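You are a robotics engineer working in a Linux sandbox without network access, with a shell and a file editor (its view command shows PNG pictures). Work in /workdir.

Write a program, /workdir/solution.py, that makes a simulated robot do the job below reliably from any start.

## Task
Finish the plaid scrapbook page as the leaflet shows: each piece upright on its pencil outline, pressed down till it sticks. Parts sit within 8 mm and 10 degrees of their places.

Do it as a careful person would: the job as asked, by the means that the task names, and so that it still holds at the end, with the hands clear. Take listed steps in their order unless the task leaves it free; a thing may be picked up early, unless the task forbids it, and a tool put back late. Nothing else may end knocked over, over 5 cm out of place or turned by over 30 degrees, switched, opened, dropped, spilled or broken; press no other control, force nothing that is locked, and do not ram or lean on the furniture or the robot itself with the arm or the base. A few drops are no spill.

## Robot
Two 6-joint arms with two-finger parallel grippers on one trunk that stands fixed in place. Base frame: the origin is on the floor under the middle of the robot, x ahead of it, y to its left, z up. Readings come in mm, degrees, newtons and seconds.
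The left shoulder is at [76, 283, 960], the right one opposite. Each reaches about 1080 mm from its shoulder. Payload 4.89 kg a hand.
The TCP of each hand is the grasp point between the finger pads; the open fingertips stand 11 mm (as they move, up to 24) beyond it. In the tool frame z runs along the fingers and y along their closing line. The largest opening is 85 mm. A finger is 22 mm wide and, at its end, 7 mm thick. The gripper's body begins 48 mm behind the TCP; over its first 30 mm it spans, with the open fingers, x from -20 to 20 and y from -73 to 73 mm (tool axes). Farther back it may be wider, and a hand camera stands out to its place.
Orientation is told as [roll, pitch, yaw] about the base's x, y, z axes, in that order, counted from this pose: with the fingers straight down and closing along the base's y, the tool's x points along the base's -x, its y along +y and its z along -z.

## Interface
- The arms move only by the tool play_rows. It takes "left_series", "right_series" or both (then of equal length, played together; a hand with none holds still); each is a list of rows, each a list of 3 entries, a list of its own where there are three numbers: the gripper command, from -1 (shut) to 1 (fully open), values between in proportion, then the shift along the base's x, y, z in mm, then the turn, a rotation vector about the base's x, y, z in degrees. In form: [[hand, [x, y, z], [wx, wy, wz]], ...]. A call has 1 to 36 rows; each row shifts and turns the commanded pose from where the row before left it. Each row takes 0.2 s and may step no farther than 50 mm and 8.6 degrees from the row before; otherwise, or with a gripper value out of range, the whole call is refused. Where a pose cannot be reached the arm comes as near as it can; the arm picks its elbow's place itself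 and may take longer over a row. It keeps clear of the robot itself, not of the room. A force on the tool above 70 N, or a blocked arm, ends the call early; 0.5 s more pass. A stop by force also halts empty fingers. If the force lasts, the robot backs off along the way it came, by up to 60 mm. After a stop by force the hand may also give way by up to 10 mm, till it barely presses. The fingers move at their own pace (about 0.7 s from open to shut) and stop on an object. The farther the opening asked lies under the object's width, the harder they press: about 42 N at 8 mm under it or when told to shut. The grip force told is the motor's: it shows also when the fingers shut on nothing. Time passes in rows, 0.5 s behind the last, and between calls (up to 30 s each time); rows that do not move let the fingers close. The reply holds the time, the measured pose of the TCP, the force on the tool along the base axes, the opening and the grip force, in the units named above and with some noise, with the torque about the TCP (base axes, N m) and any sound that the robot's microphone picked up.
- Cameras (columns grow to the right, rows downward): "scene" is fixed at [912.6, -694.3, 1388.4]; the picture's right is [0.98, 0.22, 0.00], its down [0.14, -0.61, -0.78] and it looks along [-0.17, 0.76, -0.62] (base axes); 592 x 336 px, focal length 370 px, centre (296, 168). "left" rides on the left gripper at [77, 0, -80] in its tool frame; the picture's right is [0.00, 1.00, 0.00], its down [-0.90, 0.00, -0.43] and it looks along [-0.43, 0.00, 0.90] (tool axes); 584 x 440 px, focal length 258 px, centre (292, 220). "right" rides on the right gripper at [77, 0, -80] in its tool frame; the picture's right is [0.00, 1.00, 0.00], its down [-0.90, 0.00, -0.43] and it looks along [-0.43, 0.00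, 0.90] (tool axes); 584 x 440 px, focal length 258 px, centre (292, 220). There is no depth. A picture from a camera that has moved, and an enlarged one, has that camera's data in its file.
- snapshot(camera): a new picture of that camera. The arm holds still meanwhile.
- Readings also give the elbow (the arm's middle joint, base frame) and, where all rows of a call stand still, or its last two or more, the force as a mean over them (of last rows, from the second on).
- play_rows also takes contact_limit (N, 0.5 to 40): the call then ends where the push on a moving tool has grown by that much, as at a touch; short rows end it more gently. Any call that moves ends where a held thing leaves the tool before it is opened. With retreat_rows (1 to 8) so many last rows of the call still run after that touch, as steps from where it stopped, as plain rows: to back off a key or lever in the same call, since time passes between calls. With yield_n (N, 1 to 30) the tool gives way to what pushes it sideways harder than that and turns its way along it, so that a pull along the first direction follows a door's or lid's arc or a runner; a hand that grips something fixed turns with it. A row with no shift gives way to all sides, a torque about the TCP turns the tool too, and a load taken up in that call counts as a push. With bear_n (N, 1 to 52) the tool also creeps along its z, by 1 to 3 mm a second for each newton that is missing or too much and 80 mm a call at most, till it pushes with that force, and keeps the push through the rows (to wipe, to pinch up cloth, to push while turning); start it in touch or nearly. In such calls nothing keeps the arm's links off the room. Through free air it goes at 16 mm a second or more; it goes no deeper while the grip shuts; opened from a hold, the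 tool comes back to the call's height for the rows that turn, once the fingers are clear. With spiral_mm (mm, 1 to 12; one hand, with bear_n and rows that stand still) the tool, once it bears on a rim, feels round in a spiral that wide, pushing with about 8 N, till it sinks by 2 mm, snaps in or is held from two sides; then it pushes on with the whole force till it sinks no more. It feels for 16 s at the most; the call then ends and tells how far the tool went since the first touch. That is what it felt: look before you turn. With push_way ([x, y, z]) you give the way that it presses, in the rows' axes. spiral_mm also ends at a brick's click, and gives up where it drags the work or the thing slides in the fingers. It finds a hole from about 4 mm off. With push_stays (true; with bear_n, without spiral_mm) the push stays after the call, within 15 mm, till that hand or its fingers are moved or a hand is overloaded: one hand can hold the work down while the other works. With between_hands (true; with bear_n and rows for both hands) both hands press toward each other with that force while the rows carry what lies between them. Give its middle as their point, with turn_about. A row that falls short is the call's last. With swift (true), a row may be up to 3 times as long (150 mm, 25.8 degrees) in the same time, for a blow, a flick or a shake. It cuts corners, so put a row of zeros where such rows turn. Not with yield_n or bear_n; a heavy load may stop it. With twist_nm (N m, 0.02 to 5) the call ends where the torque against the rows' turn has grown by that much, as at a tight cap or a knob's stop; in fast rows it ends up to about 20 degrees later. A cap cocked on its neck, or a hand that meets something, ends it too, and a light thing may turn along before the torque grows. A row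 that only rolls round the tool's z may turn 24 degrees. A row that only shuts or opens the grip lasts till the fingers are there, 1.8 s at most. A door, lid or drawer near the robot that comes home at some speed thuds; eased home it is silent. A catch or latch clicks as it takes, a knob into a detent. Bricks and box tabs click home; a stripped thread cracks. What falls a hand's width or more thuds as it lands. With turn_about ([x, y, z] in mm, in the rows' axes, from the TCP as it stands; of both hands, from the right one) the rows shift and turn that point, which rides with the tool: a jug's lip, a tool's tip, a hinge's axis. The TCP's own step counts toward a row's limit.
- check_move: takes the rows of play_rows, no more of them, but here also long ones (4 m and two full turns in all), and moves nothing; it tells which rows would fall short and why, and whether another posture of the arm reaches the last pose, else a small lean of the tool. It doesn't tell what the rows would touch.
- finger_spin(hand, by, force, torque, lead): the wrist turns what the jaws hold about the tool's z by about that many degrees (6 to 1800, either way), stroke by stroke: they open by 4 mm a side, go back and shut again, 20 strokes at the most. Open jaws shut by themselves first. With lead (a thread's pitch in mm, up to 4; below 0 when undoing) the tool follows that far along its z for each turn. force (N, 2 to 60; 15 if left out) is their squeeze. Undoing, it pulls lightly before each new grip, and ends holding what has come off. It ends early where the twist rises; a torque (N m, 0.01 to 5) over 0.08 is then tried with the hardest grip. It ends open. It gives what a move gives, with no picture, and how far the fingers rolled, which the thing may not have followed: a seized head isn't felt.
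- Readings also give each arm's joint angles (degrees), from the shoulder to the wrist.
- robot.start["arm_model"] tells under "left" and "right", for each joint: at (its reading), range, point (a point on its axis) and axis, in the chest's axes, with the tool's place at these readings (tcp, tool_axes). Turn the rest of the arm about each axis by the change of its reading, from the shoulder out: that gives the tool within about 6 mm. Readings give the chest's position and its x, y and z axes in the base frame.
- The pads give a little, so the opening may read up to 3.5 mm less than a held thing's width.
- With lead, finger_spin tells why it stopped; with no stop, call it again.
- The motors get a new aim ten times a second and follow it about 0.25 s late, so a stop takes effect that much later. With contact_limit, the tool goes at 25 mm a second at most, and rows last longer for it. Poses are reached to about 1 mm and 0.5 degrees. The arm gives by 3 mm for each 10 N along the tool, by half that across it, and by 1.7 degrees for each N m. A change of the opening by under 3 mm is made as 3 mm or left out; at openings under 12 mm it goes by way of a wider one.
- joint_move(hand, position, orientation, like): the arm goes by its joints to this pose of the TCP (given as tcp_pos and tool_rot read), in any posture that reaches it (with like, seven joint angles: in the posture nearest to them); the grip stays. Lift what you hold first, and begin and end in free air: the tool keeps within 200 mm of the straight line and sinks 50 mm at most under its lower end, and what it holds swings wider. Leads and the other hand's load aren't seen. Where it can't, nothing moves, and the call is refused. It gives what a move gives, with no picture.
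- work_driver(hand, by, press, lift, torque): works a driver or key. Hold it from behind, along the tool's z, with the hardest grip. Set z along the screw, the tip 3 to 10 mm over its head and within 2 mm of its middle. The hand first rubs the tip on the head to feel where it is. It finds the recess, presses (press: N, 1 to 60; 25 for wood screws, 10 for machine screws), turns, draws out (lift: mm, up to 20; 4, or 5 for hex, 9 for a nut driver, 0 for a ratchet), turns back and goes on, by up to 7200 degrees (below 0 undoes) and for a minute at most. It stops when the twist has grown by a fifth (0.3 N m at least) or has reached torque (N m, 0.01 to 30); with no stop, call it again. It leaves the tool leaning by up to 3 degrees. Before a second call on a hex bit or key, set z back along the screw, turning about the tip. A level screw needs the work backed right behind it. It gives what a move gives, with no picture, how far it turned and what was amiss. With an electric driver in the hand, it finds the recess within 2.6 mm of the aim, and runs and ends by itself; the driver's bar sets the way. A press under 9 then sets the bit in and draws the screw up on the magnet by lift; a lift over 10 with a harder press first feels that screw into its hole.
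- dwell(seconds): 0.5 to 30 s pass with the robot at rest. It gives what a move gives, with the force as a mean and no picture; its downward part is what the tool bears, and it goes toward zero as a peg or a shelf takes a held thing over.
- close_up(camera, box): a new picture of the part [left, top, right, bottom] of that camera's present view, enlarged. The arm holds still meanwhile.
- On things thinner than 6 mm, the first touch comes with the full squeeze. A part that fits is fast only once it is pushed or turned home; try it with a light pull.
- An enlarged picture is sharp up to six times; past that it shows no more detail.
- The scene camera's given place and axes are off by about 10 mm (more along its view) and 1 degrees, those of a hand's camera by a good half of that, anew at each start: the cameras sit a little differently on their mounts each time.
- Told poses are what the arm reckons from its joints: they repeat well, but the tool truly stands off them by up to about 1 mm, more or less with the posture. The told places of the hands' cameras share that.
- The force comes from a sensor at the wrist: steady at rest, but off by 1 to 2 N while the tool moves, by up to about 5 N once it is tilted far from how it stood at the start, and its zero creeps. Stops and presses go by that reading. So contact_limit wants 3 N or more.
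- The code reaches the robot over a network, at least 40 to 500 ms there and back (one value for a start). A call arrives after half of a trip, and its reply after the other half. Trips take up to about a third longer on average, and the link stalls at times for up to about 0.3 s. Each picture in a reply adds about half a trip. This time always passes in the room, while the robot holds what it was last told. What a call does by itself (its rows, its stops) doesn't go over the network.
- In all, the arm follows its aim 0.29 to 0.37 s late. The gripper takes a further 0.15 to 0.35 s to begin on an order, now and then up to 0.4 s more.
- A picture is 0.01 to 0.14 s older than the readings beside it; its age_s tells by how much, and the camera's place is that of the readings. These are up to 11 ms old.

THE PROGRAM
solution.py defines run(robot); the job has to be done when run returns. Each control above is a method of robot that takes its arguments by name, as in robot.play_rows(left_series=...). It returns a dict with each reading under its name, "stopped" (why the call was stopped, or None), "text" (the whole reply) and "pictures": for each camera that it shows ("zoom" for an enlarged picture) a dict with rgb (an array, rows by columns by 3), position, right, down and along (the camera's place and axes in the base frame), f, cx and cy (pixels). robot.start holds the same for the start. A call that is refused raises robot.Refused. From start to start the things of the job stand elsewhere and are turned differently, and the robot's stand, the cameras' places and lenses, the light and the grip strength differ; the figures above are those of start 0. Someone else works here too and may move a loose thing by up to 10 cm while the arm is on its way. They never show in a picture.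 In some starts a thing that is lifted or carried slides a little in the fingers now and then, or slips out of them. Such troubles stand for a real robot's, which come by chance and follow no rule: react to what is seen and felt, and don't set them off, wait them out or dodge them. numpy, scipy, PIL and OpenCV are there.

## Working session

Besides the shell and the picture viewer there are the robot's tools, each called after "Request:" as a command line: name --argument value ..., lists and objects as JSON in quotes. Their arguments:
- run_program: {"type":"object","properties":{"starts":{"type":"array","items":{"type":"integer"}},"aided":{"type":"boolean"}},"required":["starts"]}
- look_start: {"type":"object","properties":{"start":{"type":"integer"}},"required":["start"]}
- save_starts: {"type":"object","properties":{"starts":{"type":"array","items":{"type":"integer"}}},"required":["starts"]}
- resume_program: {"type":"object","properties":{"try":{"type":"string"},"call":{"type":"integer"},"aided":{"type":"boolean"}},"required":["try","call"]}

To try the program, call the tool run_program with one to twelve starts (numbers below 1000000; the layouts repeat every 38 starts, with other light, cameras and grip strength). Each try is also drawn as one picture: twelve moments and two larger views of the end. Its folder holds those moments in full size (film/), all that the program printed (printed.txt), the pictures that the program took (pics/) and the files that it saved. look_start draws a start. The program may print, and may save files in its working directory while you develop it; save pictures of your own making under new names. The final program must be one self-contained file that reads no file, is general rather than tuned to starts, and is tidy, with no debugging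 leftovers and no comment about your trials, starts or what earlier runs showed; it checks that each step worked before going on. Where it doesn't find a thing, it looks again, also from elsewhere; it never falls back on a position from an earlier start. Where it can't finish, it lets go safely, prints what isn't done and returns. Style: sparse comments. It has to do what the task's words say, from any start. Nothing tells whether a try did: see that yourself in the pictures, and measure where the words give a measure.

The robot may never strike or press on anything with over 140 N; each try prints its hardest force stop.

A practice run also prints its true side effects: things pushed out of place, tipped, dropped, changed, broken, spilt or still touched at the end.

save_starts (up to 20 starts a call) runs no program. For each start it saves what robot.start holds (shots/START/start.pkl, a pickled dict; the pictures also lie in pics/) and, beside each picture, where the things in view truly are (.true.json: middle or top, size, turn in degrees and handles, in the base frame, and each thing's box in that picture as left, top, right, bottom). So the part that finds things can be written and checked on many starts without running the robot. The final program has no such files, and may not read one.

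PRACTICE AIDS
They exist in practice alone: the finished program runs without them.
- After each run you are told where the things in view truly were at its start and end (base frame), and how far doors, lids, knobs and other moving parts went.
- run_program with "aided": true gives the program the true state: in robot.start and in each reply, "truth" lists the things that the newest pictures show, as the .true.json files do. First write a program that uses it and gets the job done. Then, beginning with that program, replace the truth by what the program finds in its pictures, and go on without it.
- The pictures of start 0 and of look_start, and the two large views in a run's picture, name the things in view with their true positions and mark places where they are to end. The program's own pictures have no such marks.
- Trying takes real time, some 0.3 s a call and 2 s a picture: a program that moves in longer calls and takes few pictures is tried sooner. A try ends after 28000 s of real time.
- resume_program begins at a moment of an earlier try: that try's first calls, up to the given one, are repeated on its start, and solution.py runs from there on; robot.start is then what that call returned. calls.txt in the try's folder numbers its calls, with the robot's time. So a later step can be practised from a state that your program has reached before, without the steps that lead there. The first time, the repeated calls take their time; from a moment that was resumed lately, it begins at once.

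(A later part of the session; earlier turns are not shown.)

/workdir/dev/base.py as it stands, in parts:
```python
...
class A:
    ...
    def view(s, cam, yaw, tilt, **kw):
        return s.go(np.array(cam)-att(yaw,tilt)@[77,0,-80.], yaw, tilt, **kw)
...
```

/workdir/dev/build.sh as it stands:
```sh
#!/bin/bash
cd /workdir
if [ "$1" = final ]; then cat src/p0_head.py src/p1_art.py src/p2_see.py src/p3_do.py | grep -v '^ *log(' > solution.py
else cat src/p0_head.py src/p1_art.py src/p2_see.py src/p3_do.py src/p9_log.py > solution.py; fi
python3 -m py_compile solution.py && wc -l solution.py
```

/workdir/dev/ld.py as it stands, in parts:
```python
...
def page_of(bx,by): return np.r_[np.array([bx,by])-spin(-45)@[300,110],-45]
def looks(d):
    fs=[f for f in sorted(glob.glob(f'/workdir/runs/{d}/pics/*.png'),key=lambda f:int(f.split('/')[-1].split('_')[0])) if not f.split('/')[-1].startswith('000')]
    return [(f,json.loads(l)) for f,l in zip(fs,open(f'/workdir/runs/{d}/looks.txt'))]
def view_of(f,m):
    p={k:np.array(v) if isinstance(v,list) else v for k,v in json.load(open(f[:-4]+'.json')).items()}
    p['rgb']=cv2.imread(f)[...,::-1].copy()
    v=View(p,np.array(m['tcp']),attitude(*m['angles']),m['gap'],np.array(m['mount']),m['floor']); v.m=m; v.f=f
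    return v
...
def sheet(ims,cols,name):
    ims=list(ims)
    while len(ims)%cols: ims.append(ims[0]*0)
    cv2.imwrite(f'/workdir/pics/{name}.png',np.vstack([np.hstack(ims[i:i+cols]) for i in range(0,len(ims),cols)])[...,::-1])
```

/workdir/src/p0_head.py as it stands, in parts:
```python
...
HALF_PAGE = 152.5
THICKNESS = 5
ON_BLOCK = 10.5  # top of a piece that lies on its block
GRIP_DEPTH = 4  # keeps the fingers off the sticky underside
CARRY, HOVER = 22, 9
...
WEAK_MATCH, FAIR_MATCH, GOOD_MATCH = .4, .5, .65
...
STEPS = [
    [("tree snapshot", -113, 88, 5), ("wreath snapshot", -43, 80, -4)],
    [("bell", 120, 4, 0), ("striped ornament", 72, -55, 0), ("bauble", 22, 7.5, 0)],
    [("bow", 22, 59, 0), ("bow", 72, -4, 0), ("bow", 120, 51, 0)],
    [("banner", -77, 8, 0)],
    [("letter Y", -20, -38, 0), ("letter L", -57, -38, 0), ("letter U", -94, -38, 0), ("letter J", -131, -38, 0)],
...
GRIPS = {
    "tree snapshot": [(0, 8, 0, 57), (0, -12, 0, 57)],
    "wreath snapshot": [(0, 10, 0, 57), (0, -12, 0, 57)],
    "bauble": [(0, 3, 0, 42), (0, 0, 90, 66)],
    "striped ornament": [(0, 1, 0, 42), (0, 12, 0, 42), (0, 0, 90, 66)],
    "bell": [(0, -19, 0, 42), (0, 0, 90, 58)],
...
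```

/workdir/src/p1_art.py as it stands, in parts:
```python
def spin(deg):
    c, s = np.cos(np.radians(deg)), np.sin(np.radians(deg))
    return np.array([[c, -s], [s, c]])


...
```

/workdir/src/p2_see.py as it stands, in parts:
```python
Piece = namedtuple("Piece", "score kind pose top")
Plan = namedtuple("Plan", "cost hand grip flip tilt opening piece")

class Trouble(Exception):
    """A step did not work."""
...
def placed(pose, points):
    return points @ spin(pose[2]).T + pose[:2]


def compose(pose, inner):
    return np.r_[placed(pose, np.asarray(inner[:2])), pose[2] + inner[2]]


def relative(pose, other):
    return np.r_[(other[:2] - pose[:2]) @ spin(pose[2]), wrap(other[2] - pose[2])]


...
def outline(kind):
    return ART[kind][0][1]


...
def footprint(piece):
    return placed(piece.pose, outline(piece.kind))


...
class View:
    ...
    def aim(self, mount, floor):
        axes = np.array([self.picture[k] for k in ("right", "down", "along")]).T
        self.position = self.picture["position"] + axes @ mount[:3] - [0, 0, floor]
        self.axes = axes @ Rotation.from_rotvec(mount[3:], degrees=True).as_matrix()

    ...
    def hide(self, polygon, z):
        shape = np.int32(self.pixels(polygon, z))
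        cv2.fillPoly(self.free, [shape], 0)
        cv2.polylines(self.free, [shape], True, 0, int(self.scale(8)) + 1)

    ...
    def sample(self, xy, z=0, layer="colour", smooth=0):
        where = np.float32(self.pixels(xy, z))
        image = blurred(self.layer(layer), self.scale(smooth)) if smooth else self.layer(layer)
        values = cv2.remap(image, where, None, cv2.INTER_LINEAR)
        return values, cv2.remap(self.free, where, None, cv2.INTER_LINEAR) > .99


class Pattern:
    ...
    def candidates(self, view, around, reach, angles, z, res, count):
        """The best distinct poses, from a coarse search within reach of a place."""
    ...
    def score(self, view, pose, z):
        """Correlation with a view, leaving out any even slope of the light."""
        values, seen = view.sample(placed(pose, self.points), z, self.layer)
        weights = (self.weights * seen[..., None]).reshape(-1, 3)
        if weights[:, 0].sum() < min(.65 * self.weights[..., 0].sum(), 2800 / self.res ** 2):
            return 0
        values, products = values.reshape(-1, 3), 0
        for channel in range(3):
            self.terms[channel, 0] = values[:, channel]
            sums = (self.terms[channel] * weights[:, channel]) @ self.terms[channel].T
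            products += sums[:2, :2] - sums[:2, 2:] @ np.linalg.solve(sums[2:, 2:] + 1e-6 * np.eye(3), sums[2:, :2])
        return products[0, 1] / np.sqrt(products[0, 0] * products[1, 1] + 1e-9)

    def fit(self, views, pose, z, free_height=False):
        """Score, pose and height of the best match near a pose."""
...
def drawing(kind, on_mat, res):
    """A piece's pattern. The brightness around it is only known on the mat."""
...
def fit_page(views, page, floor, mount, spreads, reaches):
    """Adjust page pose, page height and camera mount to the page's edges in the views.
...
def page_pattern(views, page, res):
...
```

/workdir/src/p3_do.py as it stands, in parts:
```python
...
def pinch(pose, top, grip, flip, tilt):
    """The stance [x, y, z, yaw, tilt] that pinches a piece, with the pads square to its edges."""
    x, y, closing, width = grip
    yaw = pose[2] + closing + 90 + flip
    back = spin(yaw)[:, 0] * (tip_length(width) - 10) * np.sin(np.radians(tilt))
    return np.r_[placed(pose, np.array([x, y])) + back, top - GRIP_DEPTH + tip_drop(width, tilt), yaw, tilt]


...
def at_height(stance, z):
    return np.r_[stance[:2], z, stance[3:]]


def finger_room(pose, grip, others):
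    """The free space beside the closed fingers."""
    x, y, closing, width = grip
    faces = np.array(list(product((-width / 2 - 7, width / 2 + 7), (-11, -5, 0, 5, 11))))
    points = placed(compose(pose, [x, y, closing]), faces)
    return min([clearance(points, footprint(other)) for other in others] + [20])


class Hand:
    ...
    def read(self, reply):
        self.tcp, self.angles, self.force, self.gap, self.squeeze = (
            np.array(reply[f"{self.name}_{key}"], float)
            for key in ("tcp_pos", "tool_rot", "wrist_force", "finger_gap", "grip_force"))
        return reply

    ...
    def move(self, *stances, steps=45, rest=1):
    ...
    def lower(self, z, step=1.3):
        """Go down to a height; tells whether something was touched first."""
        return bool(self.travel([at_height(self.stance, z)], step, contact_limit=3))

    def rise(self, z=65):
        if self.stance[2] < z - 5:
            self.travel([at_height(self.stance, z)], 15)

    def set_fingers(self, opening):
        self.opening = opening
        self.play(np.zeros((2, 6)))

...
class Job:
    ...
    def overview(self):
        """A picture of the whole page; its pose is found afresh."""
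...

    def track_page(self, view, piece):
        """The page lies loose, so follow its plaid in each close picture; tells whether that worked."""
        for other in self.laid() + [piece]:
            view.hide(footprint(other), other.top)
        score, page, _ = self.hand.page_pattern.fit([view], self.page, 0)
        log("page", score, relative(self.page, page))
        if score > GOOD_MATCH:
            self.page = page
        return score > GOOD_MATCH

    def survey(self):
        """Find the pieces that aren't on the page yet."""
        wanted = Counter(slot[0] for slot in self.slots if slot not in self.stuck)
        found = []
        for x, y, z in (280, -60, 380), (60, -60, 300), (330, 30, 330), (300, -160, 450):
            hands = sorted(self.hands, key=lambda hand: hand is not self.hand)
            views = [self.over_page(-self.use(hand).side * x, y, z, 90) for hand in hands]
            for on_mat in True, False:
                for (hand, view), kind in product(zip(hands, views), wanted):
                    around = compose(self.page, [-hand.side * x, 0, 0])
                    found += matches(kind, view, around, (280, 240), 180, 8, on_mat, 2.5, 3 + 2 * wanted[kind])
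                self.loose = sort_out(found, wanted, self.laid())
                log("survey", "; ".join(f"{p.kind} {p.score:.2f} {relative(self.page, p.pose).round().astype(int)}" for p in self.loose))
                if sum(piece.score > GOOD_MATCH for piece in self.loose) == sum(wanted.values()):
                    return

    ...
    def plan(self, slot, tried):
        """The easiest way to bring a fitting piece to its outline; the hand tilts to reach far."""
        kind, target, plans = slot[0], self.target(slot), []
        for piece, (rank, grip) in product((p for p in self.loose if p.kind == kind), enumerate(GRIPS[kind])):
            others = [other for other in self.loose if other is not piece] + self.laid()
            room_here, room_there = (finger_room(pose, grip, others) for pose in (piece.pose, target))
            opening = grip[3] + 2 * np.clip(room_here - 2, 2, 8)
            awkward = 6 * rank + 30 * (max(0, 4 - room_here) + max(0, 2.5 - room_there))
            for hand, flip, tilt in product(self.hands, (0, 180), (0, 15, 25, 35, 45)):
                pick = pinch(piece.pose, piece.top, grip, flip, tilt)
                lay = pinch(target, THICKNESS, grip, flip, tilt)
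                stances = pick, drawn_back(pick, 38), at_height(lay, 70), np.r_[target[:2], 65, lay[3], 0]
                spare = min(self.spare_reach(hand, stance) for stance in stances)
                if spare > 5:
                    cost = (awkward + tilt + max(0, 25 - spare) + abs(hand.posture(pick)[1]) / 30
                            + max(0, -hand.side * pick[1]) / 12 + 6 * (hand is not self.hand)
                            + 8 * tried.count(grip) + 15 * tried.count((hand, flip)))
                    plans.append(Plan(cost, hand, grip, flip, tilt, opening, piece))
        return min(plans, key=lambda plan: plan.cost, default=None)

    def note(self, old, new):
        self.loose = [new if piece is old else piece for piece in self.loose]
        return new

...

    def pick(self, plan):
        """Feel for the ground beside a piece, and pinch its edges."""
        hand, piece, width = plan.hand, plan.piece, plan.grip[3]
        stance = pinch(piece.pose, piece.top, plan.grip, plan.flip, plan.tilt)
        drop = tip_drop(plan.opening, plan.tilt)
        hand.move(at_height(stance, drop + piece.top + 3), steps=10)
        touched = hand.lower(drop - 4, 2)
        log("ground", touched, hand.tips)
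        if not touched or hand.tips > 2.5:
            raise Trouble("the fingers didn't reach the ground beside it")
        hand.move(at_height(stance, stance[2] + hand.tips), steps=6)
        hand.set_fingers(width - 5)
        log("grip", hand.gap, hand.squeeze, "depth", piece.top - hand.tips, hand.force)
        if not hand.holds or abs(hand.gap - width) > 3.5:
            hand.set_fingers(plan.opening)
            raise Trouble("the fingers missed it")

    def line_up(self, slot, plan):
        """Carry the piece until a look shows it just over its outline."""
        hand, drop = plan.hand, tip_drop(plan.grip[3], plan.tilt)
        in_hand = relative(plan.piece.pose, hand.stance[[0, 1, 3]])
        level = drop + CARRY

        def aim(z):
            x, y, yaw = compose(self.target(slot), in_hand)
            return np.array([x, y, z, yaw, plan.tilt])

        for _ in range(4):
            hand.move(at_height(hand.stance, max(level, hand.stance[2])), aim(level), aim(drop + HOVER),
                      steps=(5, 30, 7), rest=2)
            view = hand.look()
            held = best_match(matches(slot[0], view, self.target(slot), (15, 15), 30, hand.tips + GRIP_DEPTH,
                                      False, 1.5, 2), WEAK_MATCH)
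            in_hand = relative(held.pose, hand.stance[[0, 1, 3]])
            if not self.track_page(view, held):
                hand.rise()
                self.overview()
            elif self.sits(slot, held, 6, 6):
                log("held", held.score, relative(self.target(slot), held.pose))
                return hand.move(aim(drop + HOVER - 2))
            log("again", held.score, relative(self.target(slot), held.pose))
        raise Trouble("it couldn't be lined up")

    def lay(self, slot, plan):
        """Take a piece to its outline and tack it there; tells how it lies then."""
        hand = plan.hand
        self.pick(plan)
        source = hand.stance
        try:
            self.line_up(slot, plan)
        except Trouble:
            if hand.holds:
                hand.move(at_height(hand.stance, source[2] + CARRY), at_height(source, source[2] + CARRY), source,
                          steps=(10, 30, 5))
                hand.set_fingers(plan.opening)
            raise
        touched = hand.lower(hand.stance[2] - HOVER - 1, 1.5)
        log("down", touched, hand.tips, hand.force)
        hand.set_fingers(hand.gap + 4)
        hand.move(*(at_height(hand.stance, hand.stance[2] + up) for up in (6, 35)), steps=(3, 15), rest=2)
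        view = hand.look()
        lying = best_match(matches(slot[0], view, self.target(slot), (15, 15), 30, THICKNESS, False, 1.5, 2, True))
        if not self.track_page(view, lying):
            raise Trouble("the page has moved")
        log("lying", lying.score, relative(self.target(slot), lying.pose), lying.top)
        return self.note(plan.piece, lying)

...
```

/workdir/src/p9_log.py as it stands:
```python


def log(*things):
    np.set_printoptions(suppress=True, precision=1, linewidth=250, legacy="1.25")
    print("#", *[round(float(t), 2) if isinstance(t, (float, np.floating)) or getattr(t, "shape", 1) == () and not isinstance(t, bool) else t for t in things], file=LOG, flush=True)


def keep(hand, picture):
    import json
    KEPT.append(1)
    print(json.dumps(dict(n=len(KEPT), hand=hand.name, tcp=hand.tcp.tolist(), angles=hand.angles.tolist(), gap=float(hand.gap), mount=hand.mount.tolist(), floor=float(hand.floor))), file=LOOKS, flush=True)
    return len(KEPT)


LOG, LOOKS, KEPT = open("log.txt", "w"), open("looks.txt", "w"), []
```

View /workdir/pics/z.png

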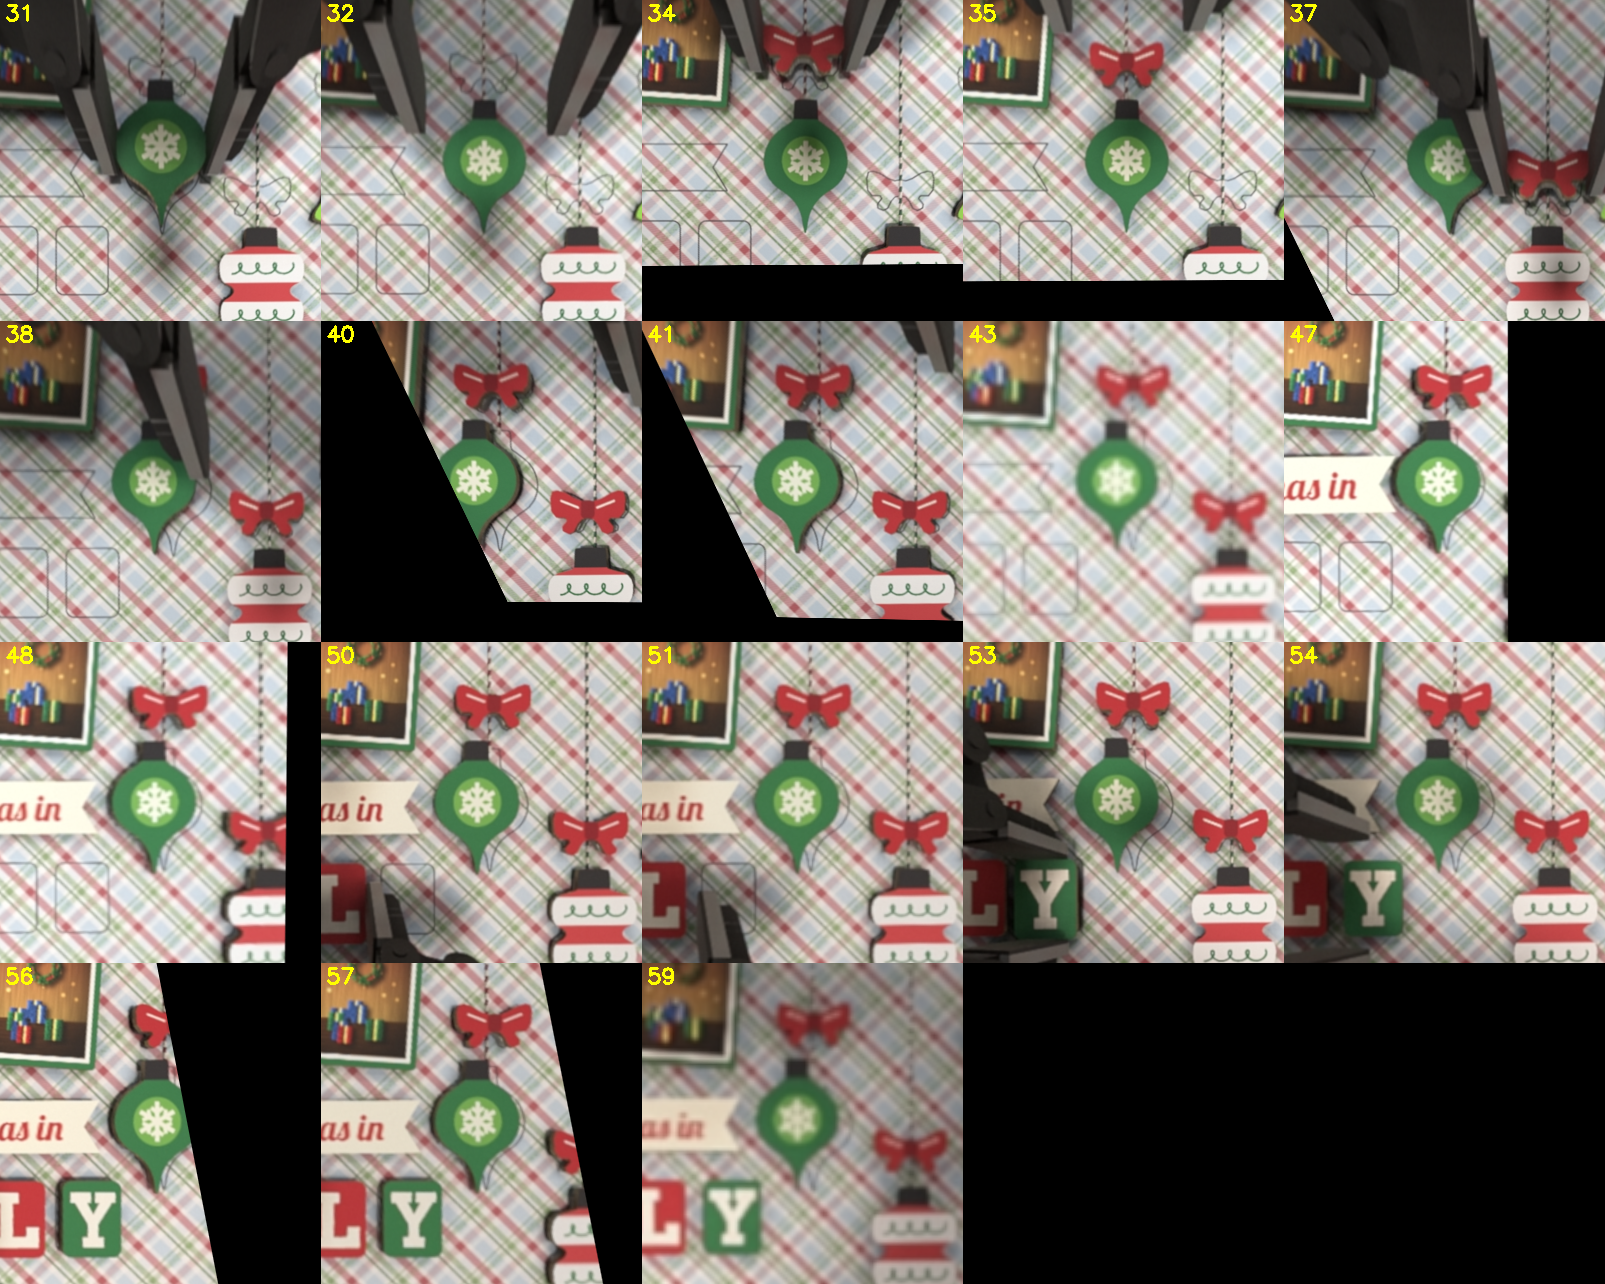

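```bash
cd /workdir && cat > dev/stats.py <<'E'
import sys,re,glob,collections,numpy as np
np.set_printoptions(suppress=True,precision=2,linewidth=200)
R=collections.defaultdict(lambda: collections.defaultdict(list))
for d in sys.argv[1:]:
  for f in glob.glob(f'/workdir/runs/{d}*/log.txt'):
    kind=None
    for l in open(f):
        t=l[2:].strip()
        nums=lambda s:[float(x) for x in re.findall(r'-?\d+\.?\d*(?:e-?\d+)?',s)]
        if ' seen ' in t:
            kind=re.split(' (left|right) ',t)[0]; n=nums(t.split(' seen ')[1]); R[kind]['seen'].append([n[0],n[-1]])
        elif t.startswith(('held','lying','page','down','again')) and kind: R[kind][t.split()[0]].append(nums(t))
        elif t.startswith('press'): R[kind]['press'].append(nums(t))
for k,r in R.items():
    s=np.array(r['seen']);h=np.array(r['held']);y=np.array(r['lying']);p=np.array(r['page']);d=np.array(r['down']);pr=np.array(r['press'])
    print(f"{k:17s} n{len(y):3d} seen>={s[:,0].min():.2f} top {s[:,1].min():.1f}-{s[:,1].max():.1f} | held>={h[:,0].min():.2f} max{abs(h[:,1:4]).max(0)} | down {d[:,0].min():.1f}..{np.median(d[:,0]):.1f}..{d[:,0].max():.1f} | lying>={y[:,0].min():.2f} mean{y[:,1:4].mean(0).round(1)} max{abs(y[:,1:4]).max(0)} top {y[:,4].min():.1f}-{y[:,4].max():.1f} | page>={p[:,0].min():.2f} | press {pr[:,2].min():.0f} {pr[:,3].min():.1f}-{pr[:,3].max():.1f} again {len(r['again'])}")
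E
python3 dev/stats.py 019; grep -B3 -A4 "TROUBLE banner it isn" runs/019_start7/log.txt | cut -c1-100; grep -B5 -A4 "down True 3.53" runs/019_start2/log.txt;  grep -B5 -A4 "down True 2.79" runs/019_start8/log.txt; grep -h "review b[ea][lu]" runs/019_*/log.txt | head -18
```

```text
tree snapshot     n  8 seen>=0.84 top 9.4-10.2 | held>=0.78 max[1.3 1.9 0.7] | down 0.3..0.5..0.9 | lying>=0.85 mean[-0.1 -0.6  0. ] max[1.  1.4 0.3] top 4.3-4.8 | page>=0.93 | press 24 4.5-4.9 again 0
wreath snapshot   n  8 seen>=0.85 top 9.3-10.1 | held>=0.81 max[1.4 1.9 0.3] | down 0.1..0.4..3.5 | lying>=0.87 mean[ 0.  -0.2 -0. ] max[0.8 0.6 0.4] top 4.0-4.6 | page>=0.93 | press 23 4.6-5.0 again 0
bell              n  8 seen>=0.93 top 11.8-13.6 | held>=0.88 max[2.  1.9 1.2] | down 0.2..0.4..0.5 | lying>=0.91 mean[ 0.  -1.1 -0.1] max[0.6 2.2 0.7] top 3.6-5.5 | page>=0.90 | press 24 4.3-4.8 again 0
striped ornament  n  8 seen>=0.94 top 9.6-11.0 | held>=0.90 max[2.7 1.4 1.9] | down 0.1..0.4..0.8 | lying>=0.94 mean[-0.  -0.8 -0.1] max[0.7 2.  0.8] top 3.9-5.4 | page>=0.85 | press 24 4.2-5.0 again 0
bauble            n  8 seen>=0.94 top 3.3-11.9 | held>=0.93 max[1.7 2.3 0.7] | down 0.2..0.4..0.6 | lying>=0.95 mean[ 0.  -0.6  0.3] max[0.4 1.7 0.9] top 4.0-5.1 | page>=0.93 | press 24 4.4-4.9 again 0
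bow               n 24 seen>=0.96 top 11.0-13.8 | held>=0.91 max[1.  3.1 2.2] | down 0.1..0.4..0.7 | lying>=0.94 mean[-0.  -1.  -0.2] max[1.6 1.5 1.2] top 3.7-5.9 | page>=0.87 | press 24 4.2-4.7 again 0
banner            n  8 seen>=0.81 top 9.7-10.9 | held>=0.77 max[1.3 1.1 0.9] | down 0.3..0.8..1.0 | lying>=0.80 mean[-0.   0.3  0.3] max[0.5 1.1 0.6] top 5.2-6.0 | page>=0.93 | press 24 4.5-4.9 again 0
letter L          n  8 seen>=0.96 top 11.8-15.1 | held>=0.94 max[2.  1.6 1. ] | down 0.6..0.8..2.8 | lying>=0.95 mean[0.3 0.3 0.1] max[0.9 1.  0.7] top 5.3-6.3 | page>=0.84 | press 24 4.2-4.7 again 0
letter J          n  8 seen>=0.97 top 11.4-13.6 | held>=0.93 max[1.8 1.2 1.7] | down 0.1..0.4..0.8 | lying>=0.96 mean[-0.5 -0.1  0.4] max[1.5 0.4 1.5] top 5.0-5.9 | page>=0.71 | press 24 4.2-4.6 again 0
letter Y          n  8 seen>=0.94 top 12.1-15.4 | held>=0.87 max[2.  2.2 0.7] | down 0.1..0.3..0.5 | lying>=0.91 mean[-1.   0.2 -0.2] max[2.9 0.7 0.4] top 5.0-7.4 | page>=0.86 | press 24 4.3-4.6 again 0
letter U          n  8 seen>=0.94 top 11.6-13.8 | held>=0.83 max[2.1 1.7 1.3] | down -0.0..0.3..0.6 | lying>=0.92 mean[-0.9  0.2  0.2] max[3.2 0.7 1.1] top 4.8-7.8 | page>=0.83 | press 24 4.2-4.6 again 0
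disc              n 16 seen>=0.95 top 10.9-14.4 | held>=0.91 max[1.  2.6 0.8] | down 0.1..0.2..0.5 | lying>=0.93 mean[-0.2 -1.  -0. ] max[1.1 3.  1.1] top 3.9-7.2 | page>=0.79 | press 24 4.2-4.5 again 0
tag               n  8 seen>=0.77 top 4.8-11.6 | held>=0.59 max[0.9 1.6 0.8] | down 0.0..0.4..1.2 | lying>=0.77 mean[-0.6  0.1  0.2] max[1.1 0.6 0.5] top 4.2-5.7 | page>=0.90 | press 24 4.6-5.0 again 0
# ground True -1.27
# grip 25.9 16.6 depth 5.8 [ 1.   0.1 -1.3]
# look 47
# TROUBLE banner it isn't where it should be
# look 48
# look 49
# look 50
# survey letter J 0.88 [333  18   0]; disc 0.85 [328 -88   0]; disc 0.85 [397 -88   0]; letter U 0.8
# ground True -1.42
# grip 57.4 21.0 depth 5.21 [0.3 0.5 0.5]
# look 22
# page 0.95 [-0.1  0.3 -0.1]
# held 0.81 [0.1 0.1 0.1]
# down True 3.53 [ 0.  -0.5 -0.6]
# look 23
# page 0.96 [ 0.4 -0.1  0.1]
# lying 0.89 [-0.2  0.5 -0.3] 4.34
# press [-6.1  0.9 23.7] 4.88
# ground True -1.48
# grip 28.7 19.3 depth 5.01 [-0.7  1.1 -0.5]
# look 50
# page 0.84 [0.8 0.3 0.2]
# held 0.95 [-0.2 -0.3  0.1]
# down True 2.79 [-0.2  0.8  0.5]
# look 51
# page 0.86 [-0.2  0.4 -0.1]
# lying 0.95 [-0.1 -0.3 -0.3] 6.34
# press [-5.9 -3.6 24.6] 4.52
# review bell [(0.91, array([ 1.6, -0.3,  3.1]))]
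# review bauble [(0.94, array([-0.2, -0.8,  0.4]))]
# review bell [(0.91, array([-0.5, -1.7,  0.5]))]
# review bauble [(0.93, array([-0.1, -1.3,  1. ]))]
# review bell [(0.9, array([-0.9, -1. ,  0.4]))]
# review bauble [(0.92, array([-0.2, -0.4,  0.6]))]
# review bell [(0.89, array([ 0.4, -1. ,  2. ]))]
# review bauble [(0.92, array([-0.6, -0.4,  0.6]))]
# review bell [(0.92, array([-1.1, -1. ,  0.6]))]
# review bauble [(0.94, array([-4.5, -1.9,  1.7]))]
# review bell [(0.91, array([ 0. , -1.7, -0.3]))]
# review bauble [(0.94, array([-0.1, -0.5,  0.5]))]
# review bell [(0.9, array([-0. , -0.5, -0.5]))]
# review bauble [(0.93, array([ 0.4, -0.5,  0.1]))]
# review bell [(0.89, array([-0.4, -0.4,  0. ]))]
# review bauble [(0.92, array([-8.2,  0.9,  0.8]))]
# review bauble [(0.95, array([-8. ,  1.1,  0.5]))]
# review bauble [(0.95, array([-8.2,  0.7,  0.8]))]
```

```bash
cd /workdir/dev && cat > t7.py <<'E'
from ld import *
L=looks('019_start7')
ims=[]
for n in (46,47,51,55,56,57):
    f,m=L[n-1]; print(n,f[-14:],m['tcp'],m['angles'],m['gap']); ims.append(view_of(f,m).picture['rgb'])
sheet(ims,3,'z')
E
python3 t7.py
```

```text
46 /232_right.png [992.2, -270.1, 816.8] [0.0, 24.8, 135.0] 42.4
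47 /239_right.png [665.7, -87.6, 783.0] [0.0, 24.9, 134.5] 25.9
51 /253_right.png [980.4, -258.5, 817.9] [-0.1, 15.3, 134.7] 41.6
55 /267_right.png [966.1, -245.1, 819.3] [-0.1, 15.0, 134.7] 42.4
56 /273_right.png [637.0, -58.5, 782.2] [0.4, 15.0, 135.2] 25.9
57 /279_right.png [636.2, -57.2, 808.6] [0.1, 15.1, 134.8] 30.0
```

View /workdir/pics/z.png

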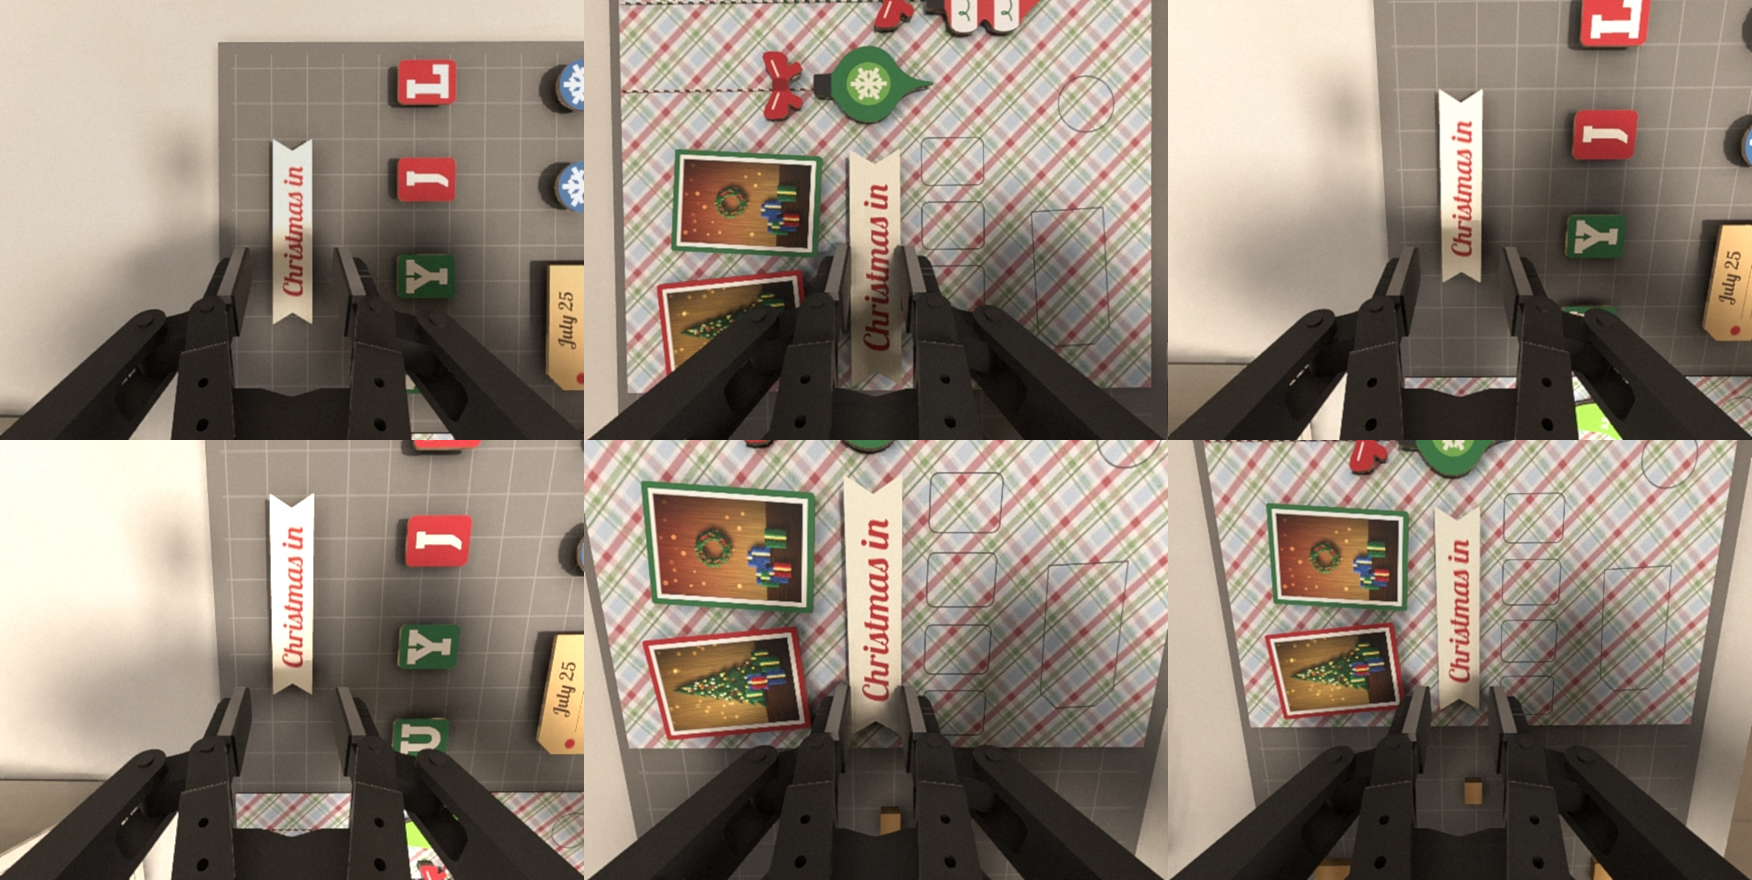

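```bash
cd /workdir/dev && cat > t7.py <<'E'
from ld import *
L=looks('019_start7'); pg=page_of(1008,-286)
ims=[]
for n,kind,t in ((47,'banner',(-77,8,0)),(56,'banner',(-77,8,0))):
    v=view_of(*L[n-1]); t=compose(pg,t); z=13
    pat=drawing(kind,False,1)
    vals,seen=v.sample(placed(t,pat.points),z); print((pat.weights[...,0]*seen).sum(),pat.weights[...,0].sum())
    print(pat.fit([v],t,z), [relative(t,c) for c in pat.candidates(v,t,(15,15),np.linspace(-30,30,9),z,1.5,2)])
    im=v.picture['rgb'].copy(); im[v.free<.5]=im[v.free<.5]//2+np.uint8([100,0,100]); ims.append(im)
sheet(ims,2,'z')
E
python3 t7.py
```

```text
2426.0 3845.0
(0.0, array([669.3 , -91.55, -45.  ]), 13) [array([0., 0., 0.]), array([18., -0.,  0.])]
3645.0 3845.0
(0.4259666234208871, array([668.79, -89.74, -44.33]), 13) [array([3. , 1.5, 0. ]), array([-15. ,   1.5,   0. ])]
```

View /workdir/pics/z.png

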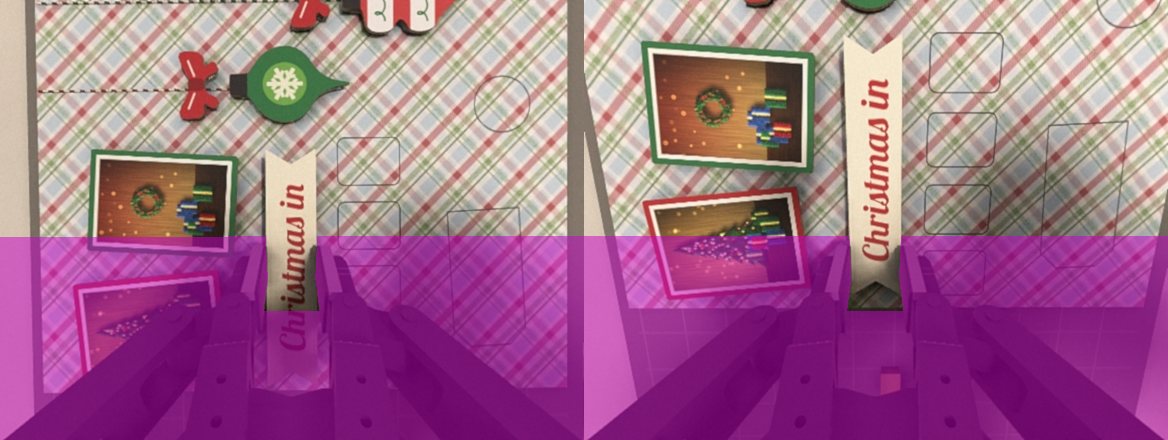

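```bash
cd /workdir && python3 - <<'E'
p='src/p0_head.py'; s=open(p).read()
s=s.replace('''THICKNESS = 5
ON_BLOCK = 10.5  # top of a piece that lies on its block
''','''THICKNESS = 5
ON_MAT, ON_PAGE, ON_BLOCK = 3.5, 5, 10.5  # the top of a piece that lies there
''')
s=s.replace("THICKNESS = 5\n","")
open(p,'w').write(s)

p='src/p2_see.py'; s=open(p).read()
s=s.replace("2800 / self.res ** 2","2000 / self.res ** 2")
s=s.replace('"cost hand grip flip tilt opening piece"','"cost hand grip flip tilt opening tight piece"')
open(p,'w').write(s)

p='src/p3_do.py'; s=open(p).read()
s=s.replace("THICKNESS","ON_PAGE")
s=s.replace("awkward = 6 * rank + 30 * (max(0, 4 - room_here) + max(0, 2.5 - room_there))","awkward = 6 * rank + 30 * max(0, 4 - room_here) + 20 * (room_there < 4.5)")
s=s.replace("plans.append(Plan(cost, hand, grip, flip, tilt, opening, piece))","plans.append(Plan(cost, hand, grip, flip, tilt, opening, room_there < 4.5, piece))")
s=s.replace('''            top = ON_BLOCK if seen.top > ON_BLOCK - 2 else ON_PAGE
''','''            top = ON_BLOCK if seen.top > ON_BLOCK - 2 else self.lying_flat(seen)
''')
s=s.replace('''    def note(self, old, new):''','''    def lying_flat(self, piece):
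        return ON_PAGE if abs(relative(self.page, piece.pose)[:2]).max() < HALF_PAGE else ON_MAT

    def note(self, old, new):''')
a=s.index("    def pick("); b=s.index("    def line_up(")
s=s[:a]+'''    def pick(self, plan):
        """Pinch a piece by its edges; if the fingers close on air, it lies lower."""
        hand, piece, width = plan.hand, plan.piece, plan.grip[3]
        for top in sorted({piece.top, self.lying_flat(piece)}, reverse=True):
            stance = pinch(piece.pose, top, plan.grip, plan.flip, plan.tilt)
            hand.move(at_height(stance, stance[2] + GRIP_DEPTH + 6), steps=10)
            if hand.lower(stance[2], 2) and hand.stance[2] > stance[2] + 1.5:
                raise Trouble("a finger met something")
            hand.set_fingers(width - 5)
            log("grip", hand.gap, hand.squeeze, "depth", top - hand.tips, hand.force)
            if hand.holds and abs(hand.gap - width) < 3.5:
                return
            hand.set_fingers(plan.opening)
        raise Trouble("the fingers missed it")

'''+s[b:]
s=s.replace('''        """Take a piece to its outline and tack it there; tells how it lies then."""''','''        """Take a piece to its outline and set it down; tells how it lies then."""''')
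s=s.replace('''        touched = hand.lower(hand.stance[2] - HOVER - 1, 1.5)
        log("down", touched, hand.tips, hand.force)
''','''        # With no room beside the outline, the fingertips stay above the neighbours.
        if not plan.tight:
            hand.lower(hand.stance[2] - HOVER, 1.5)
        log("down", hand.tips, hand.force, plan.tight)
''')
s=s.replace("return hand.move(aim(drop + HOVER - 2))","return hand.move(aim(drop + ON_PAGE + 1.3))")
open(p,'w').write(s)
E
cat > dev/t8.py <<'E'
from ld import *
laid=[]
for step in STEPS:
    for kind,*p in step:
        p=np.array(p,float)
        print(kind,p,[round(finger_room(p,g,laid),1) for g in GRIPS[kind]], [round(finger_room(p,g,laid+[Piece(1,k,np.array(q,float),5) for k,*q in step if q!=list(p)]),1) for g in GRIPS[kind]])
        laid.append(Piece(1,kind,p,5))
E
cd dev; python3 t8.py; cd ..; dev/build.sh
```

```text
tree snapshot [-113.   88.    5.] [20, 20] [6.4, 3.2]
wreath snapshot [-43.  80.  -4.] [5.3, 1.9] [5.3, 1.9]
bell [120.   4.   0.] [20, 20] [8.8, 18.2]
striped ornament [ 72. -55.   0.] [20, 13.0, 16.2] [20, 13.0, 16.2]
bauble [22.   7.5  0. ] [19.3, 19.9] [19.3, 19.9]
bow [22. 59.  0.] [10.9, 1.0] [10.9, 1.0]
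bow [72. -4.  0.] [2.6, 0.5] [2.6, 0.5]
bow [120.  51.   0.] [20, 0.5] [20, 0.5]
banner [-77.   8.   0.] [12.5, 18.8, 10.7, 17.0, 9.3] [12.5, 18.8, 10.7, 17.0, 9.3]
letter Y [-20. -38.   0.] [7.0, 19.9] [7.0, 1.0]
letter L [-57. -38.   0.] [7.0, 1.0] [7.0, 1.0]
letter U [-94. -38.   0.] [7.0, 1.0] [7.0, 1.0]
letter J [-131.  -38.    0.] [7.0, 1.0] [7.0, 1.0]
disc [  12. -115.    0.] [20, 20, 20, 20] [20, 20, 20, 20]
disc [ 118. -115.    0.] [20, 20, 20, 20] [20, 20, 20, 20]
tag [ -88. -106.    3.] [19.8, 20, 18.2] [19.8, 20, 18.2]
951 solution.py
```

```bash
cd /workdir/dev && cat > t9.py <<'E'
from ld import *
import re
for d,b in (('019_start8',(1008,-74)),('019_start2',(972,-39))):
    L=looks(d); pg=page_of(*b); pats={}
    for hand,rng in (('right',range(1,8)),('left',range(8,15))):
        last=[m for f,m in L[16:] if m['hand']==hand][0]
        vs=[view_of(f,dict(m,mount=last['mount'],floor=last['floor'])) for f,m in (L[i] for i in rng)]
        p,_,_=fit_page(vs,pg,last['floor'],np.array(last['mount']),(.01,.01,.01),(5,2.5))
        pats[hand]=page_pattern(vs,p,1.5)
    lines=open(f'/workdir/runs/{d}/log.txt').read().split('\n')
    ns=[int(lines[i-1].split()[2]) for i,l in enumerate(lines) if l.startswith('# page') and lines[i+1].startswith('# held')]
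    slots=[s for st in STEPS for s in st]
    rng=np.random.default_rng(0)
    for k in (0,3,6,8,10,13,15):
        v=view_of(*L[ns[k]-1])
        for s in slots[:k+1] if k<9 or k>12 else slots[:13]: v.hide(placed(compose(pg,s[1:]),outline(s[0])),9)
        pat=pats[v.m['hand']]; good,p,_=pat.fit([v],pg,0)
        res=[]
        for i in range(25):
            a=rng.uniform(0,360); q=compose(p,np.r_[spin(a)[:,0]*rng.uniform(15,100),0])
            sc,pp,_=pat.fit([v],q,0); res.append((round(sc,2),relative(p,pp).round()))
        res.sort(key=lambda r:-r[0]); print(d,k,round(good,2),res[:3],flush=True)
E
timeout 550 python3 t9.py
```

```text
019_start8 0 0.95 [(0.89, array([ 1., 72.,  0.])), (0.84, array([74., 36.,  0.])), (0.75, array([-18.,  54.,   0.]))]
019_start8 3 0.93 [(0.83, array([-19., -90.,   0.])), (0.82, array([-75., -72.,   0.])), (0.79, array([-19.,  18.,   0.]))]
019_start8 6 0.95 [(0.93, array([ 0., 36., -0.])), (0.84, array([-56., -18.,  -0.])), (0.83, array([37., -0.,  0.]))]
019_start8 8 0.92 [(0.91, array([37., -0., -0.])), (0.85, array([74., -0., -0.])), (0.83, array([-111.,    0.,    0.]))]
019_start8 10 0.91 [(0.83, array([-37.,   0.,   0.])), (0.8, array([19., 18., -0.])), (0.79, array([75., 36., -0.]))]
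019_start8 13 0.94 [(0.94, array([-0., -0.,  0.])), (0.93, array([-37.,   0.,   0.])), (0.92, array([-75.,   0.,   0.]))]
019_start8 15 0.89 [(0.69, array([ 1., 72., -0.])), (0.6, array([ -0., -36.,   0.])), (0.35, array([10., 63., -1.]))]
019_start2 0 0.97 [(0.89, array([ 0., 72., -0.])), (0.83, array([74., 36., -0.])), (0.76, array([-18.,  54.,  -0.]))]
019_start2 3 0.95 [(0.86, array([-19., -90.,   0.])), (0.84, array([-75., -72.,  -0.])), (0.83, array([ 55., -18.,   0.]))]
019_start2 6 0.95 [(0.91, array([ 0., 36.,  0.])), (0.81, array([-56., -18.,  -0.])), (0.8, array([ 18., -18.,   0.]))]
019_start2 8 0.97 [(0.88, array([ 37., -36.,   0.])), (0.88, array([ 55., -54.,   0.])), (0.85, array([-37.,  36.,   0.]))]
019_start2 10 0.94 [(0.9, array([-74.,   0.,  -0.])), (0.9, array([-74.,   0.,  -0.])), (0.74, array([ 18., -54.,  -0.]))]
019_start2 13 0.94 [(0.93, array([-37.,   0.,  -0.])), (0.93, array([-74.,   0.,   0.])), (0.9, array([74., -0., -0.]))]
019_start2 15 0.93 [(0.71, array([-0., 73.,  0.])), (0.58, array([ -0., -36.,   0.])), (0.3, array([-20., -17.,   0.]))]
```

```bash
cd /workdir && python3 - <<'E'
p='src/p3_do.py'; s=open(p).read()
a=s.index("    def track_page("); b=s.index("    def survey(")
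s=s[:a]+'''    def track_page(self, view, piece, leeway):
        """Follow the loose page by its plaid. That repeats, so only a small shift can be trusted."""
        for other in self.laid() + [piece]:
            view.hide(footprint(other), other.top)
        score, page, _ = self.hand.page_pattern.fit([view], self.page, 0)
        log("page", score, relative(self.page, page))
        followed = score > FAIR_MATCH and abs(relative(self.page, page)).max() < leeway
        if followed:
            self.page = page
        return followed

'''+s[b:]
s=s.replace('''        level = drop + CARRY
''','''        level, leeway = drop + CARRY, 3
''')
s=s.replace('''            if not self.track_page(view, held):
                hand.rise()
                self.overview()
''','''            if not self.track_page(view, held, leeway):
                hand.rise()
                self.overview()
                leeway = 8
''')
s=s.replace("if not self.track_page(view, lying):","if not self.track_page(view, lying, 8):")
open(p,'w').write(s)
E
dev/build.sh
```

```text
953 solution.py
```

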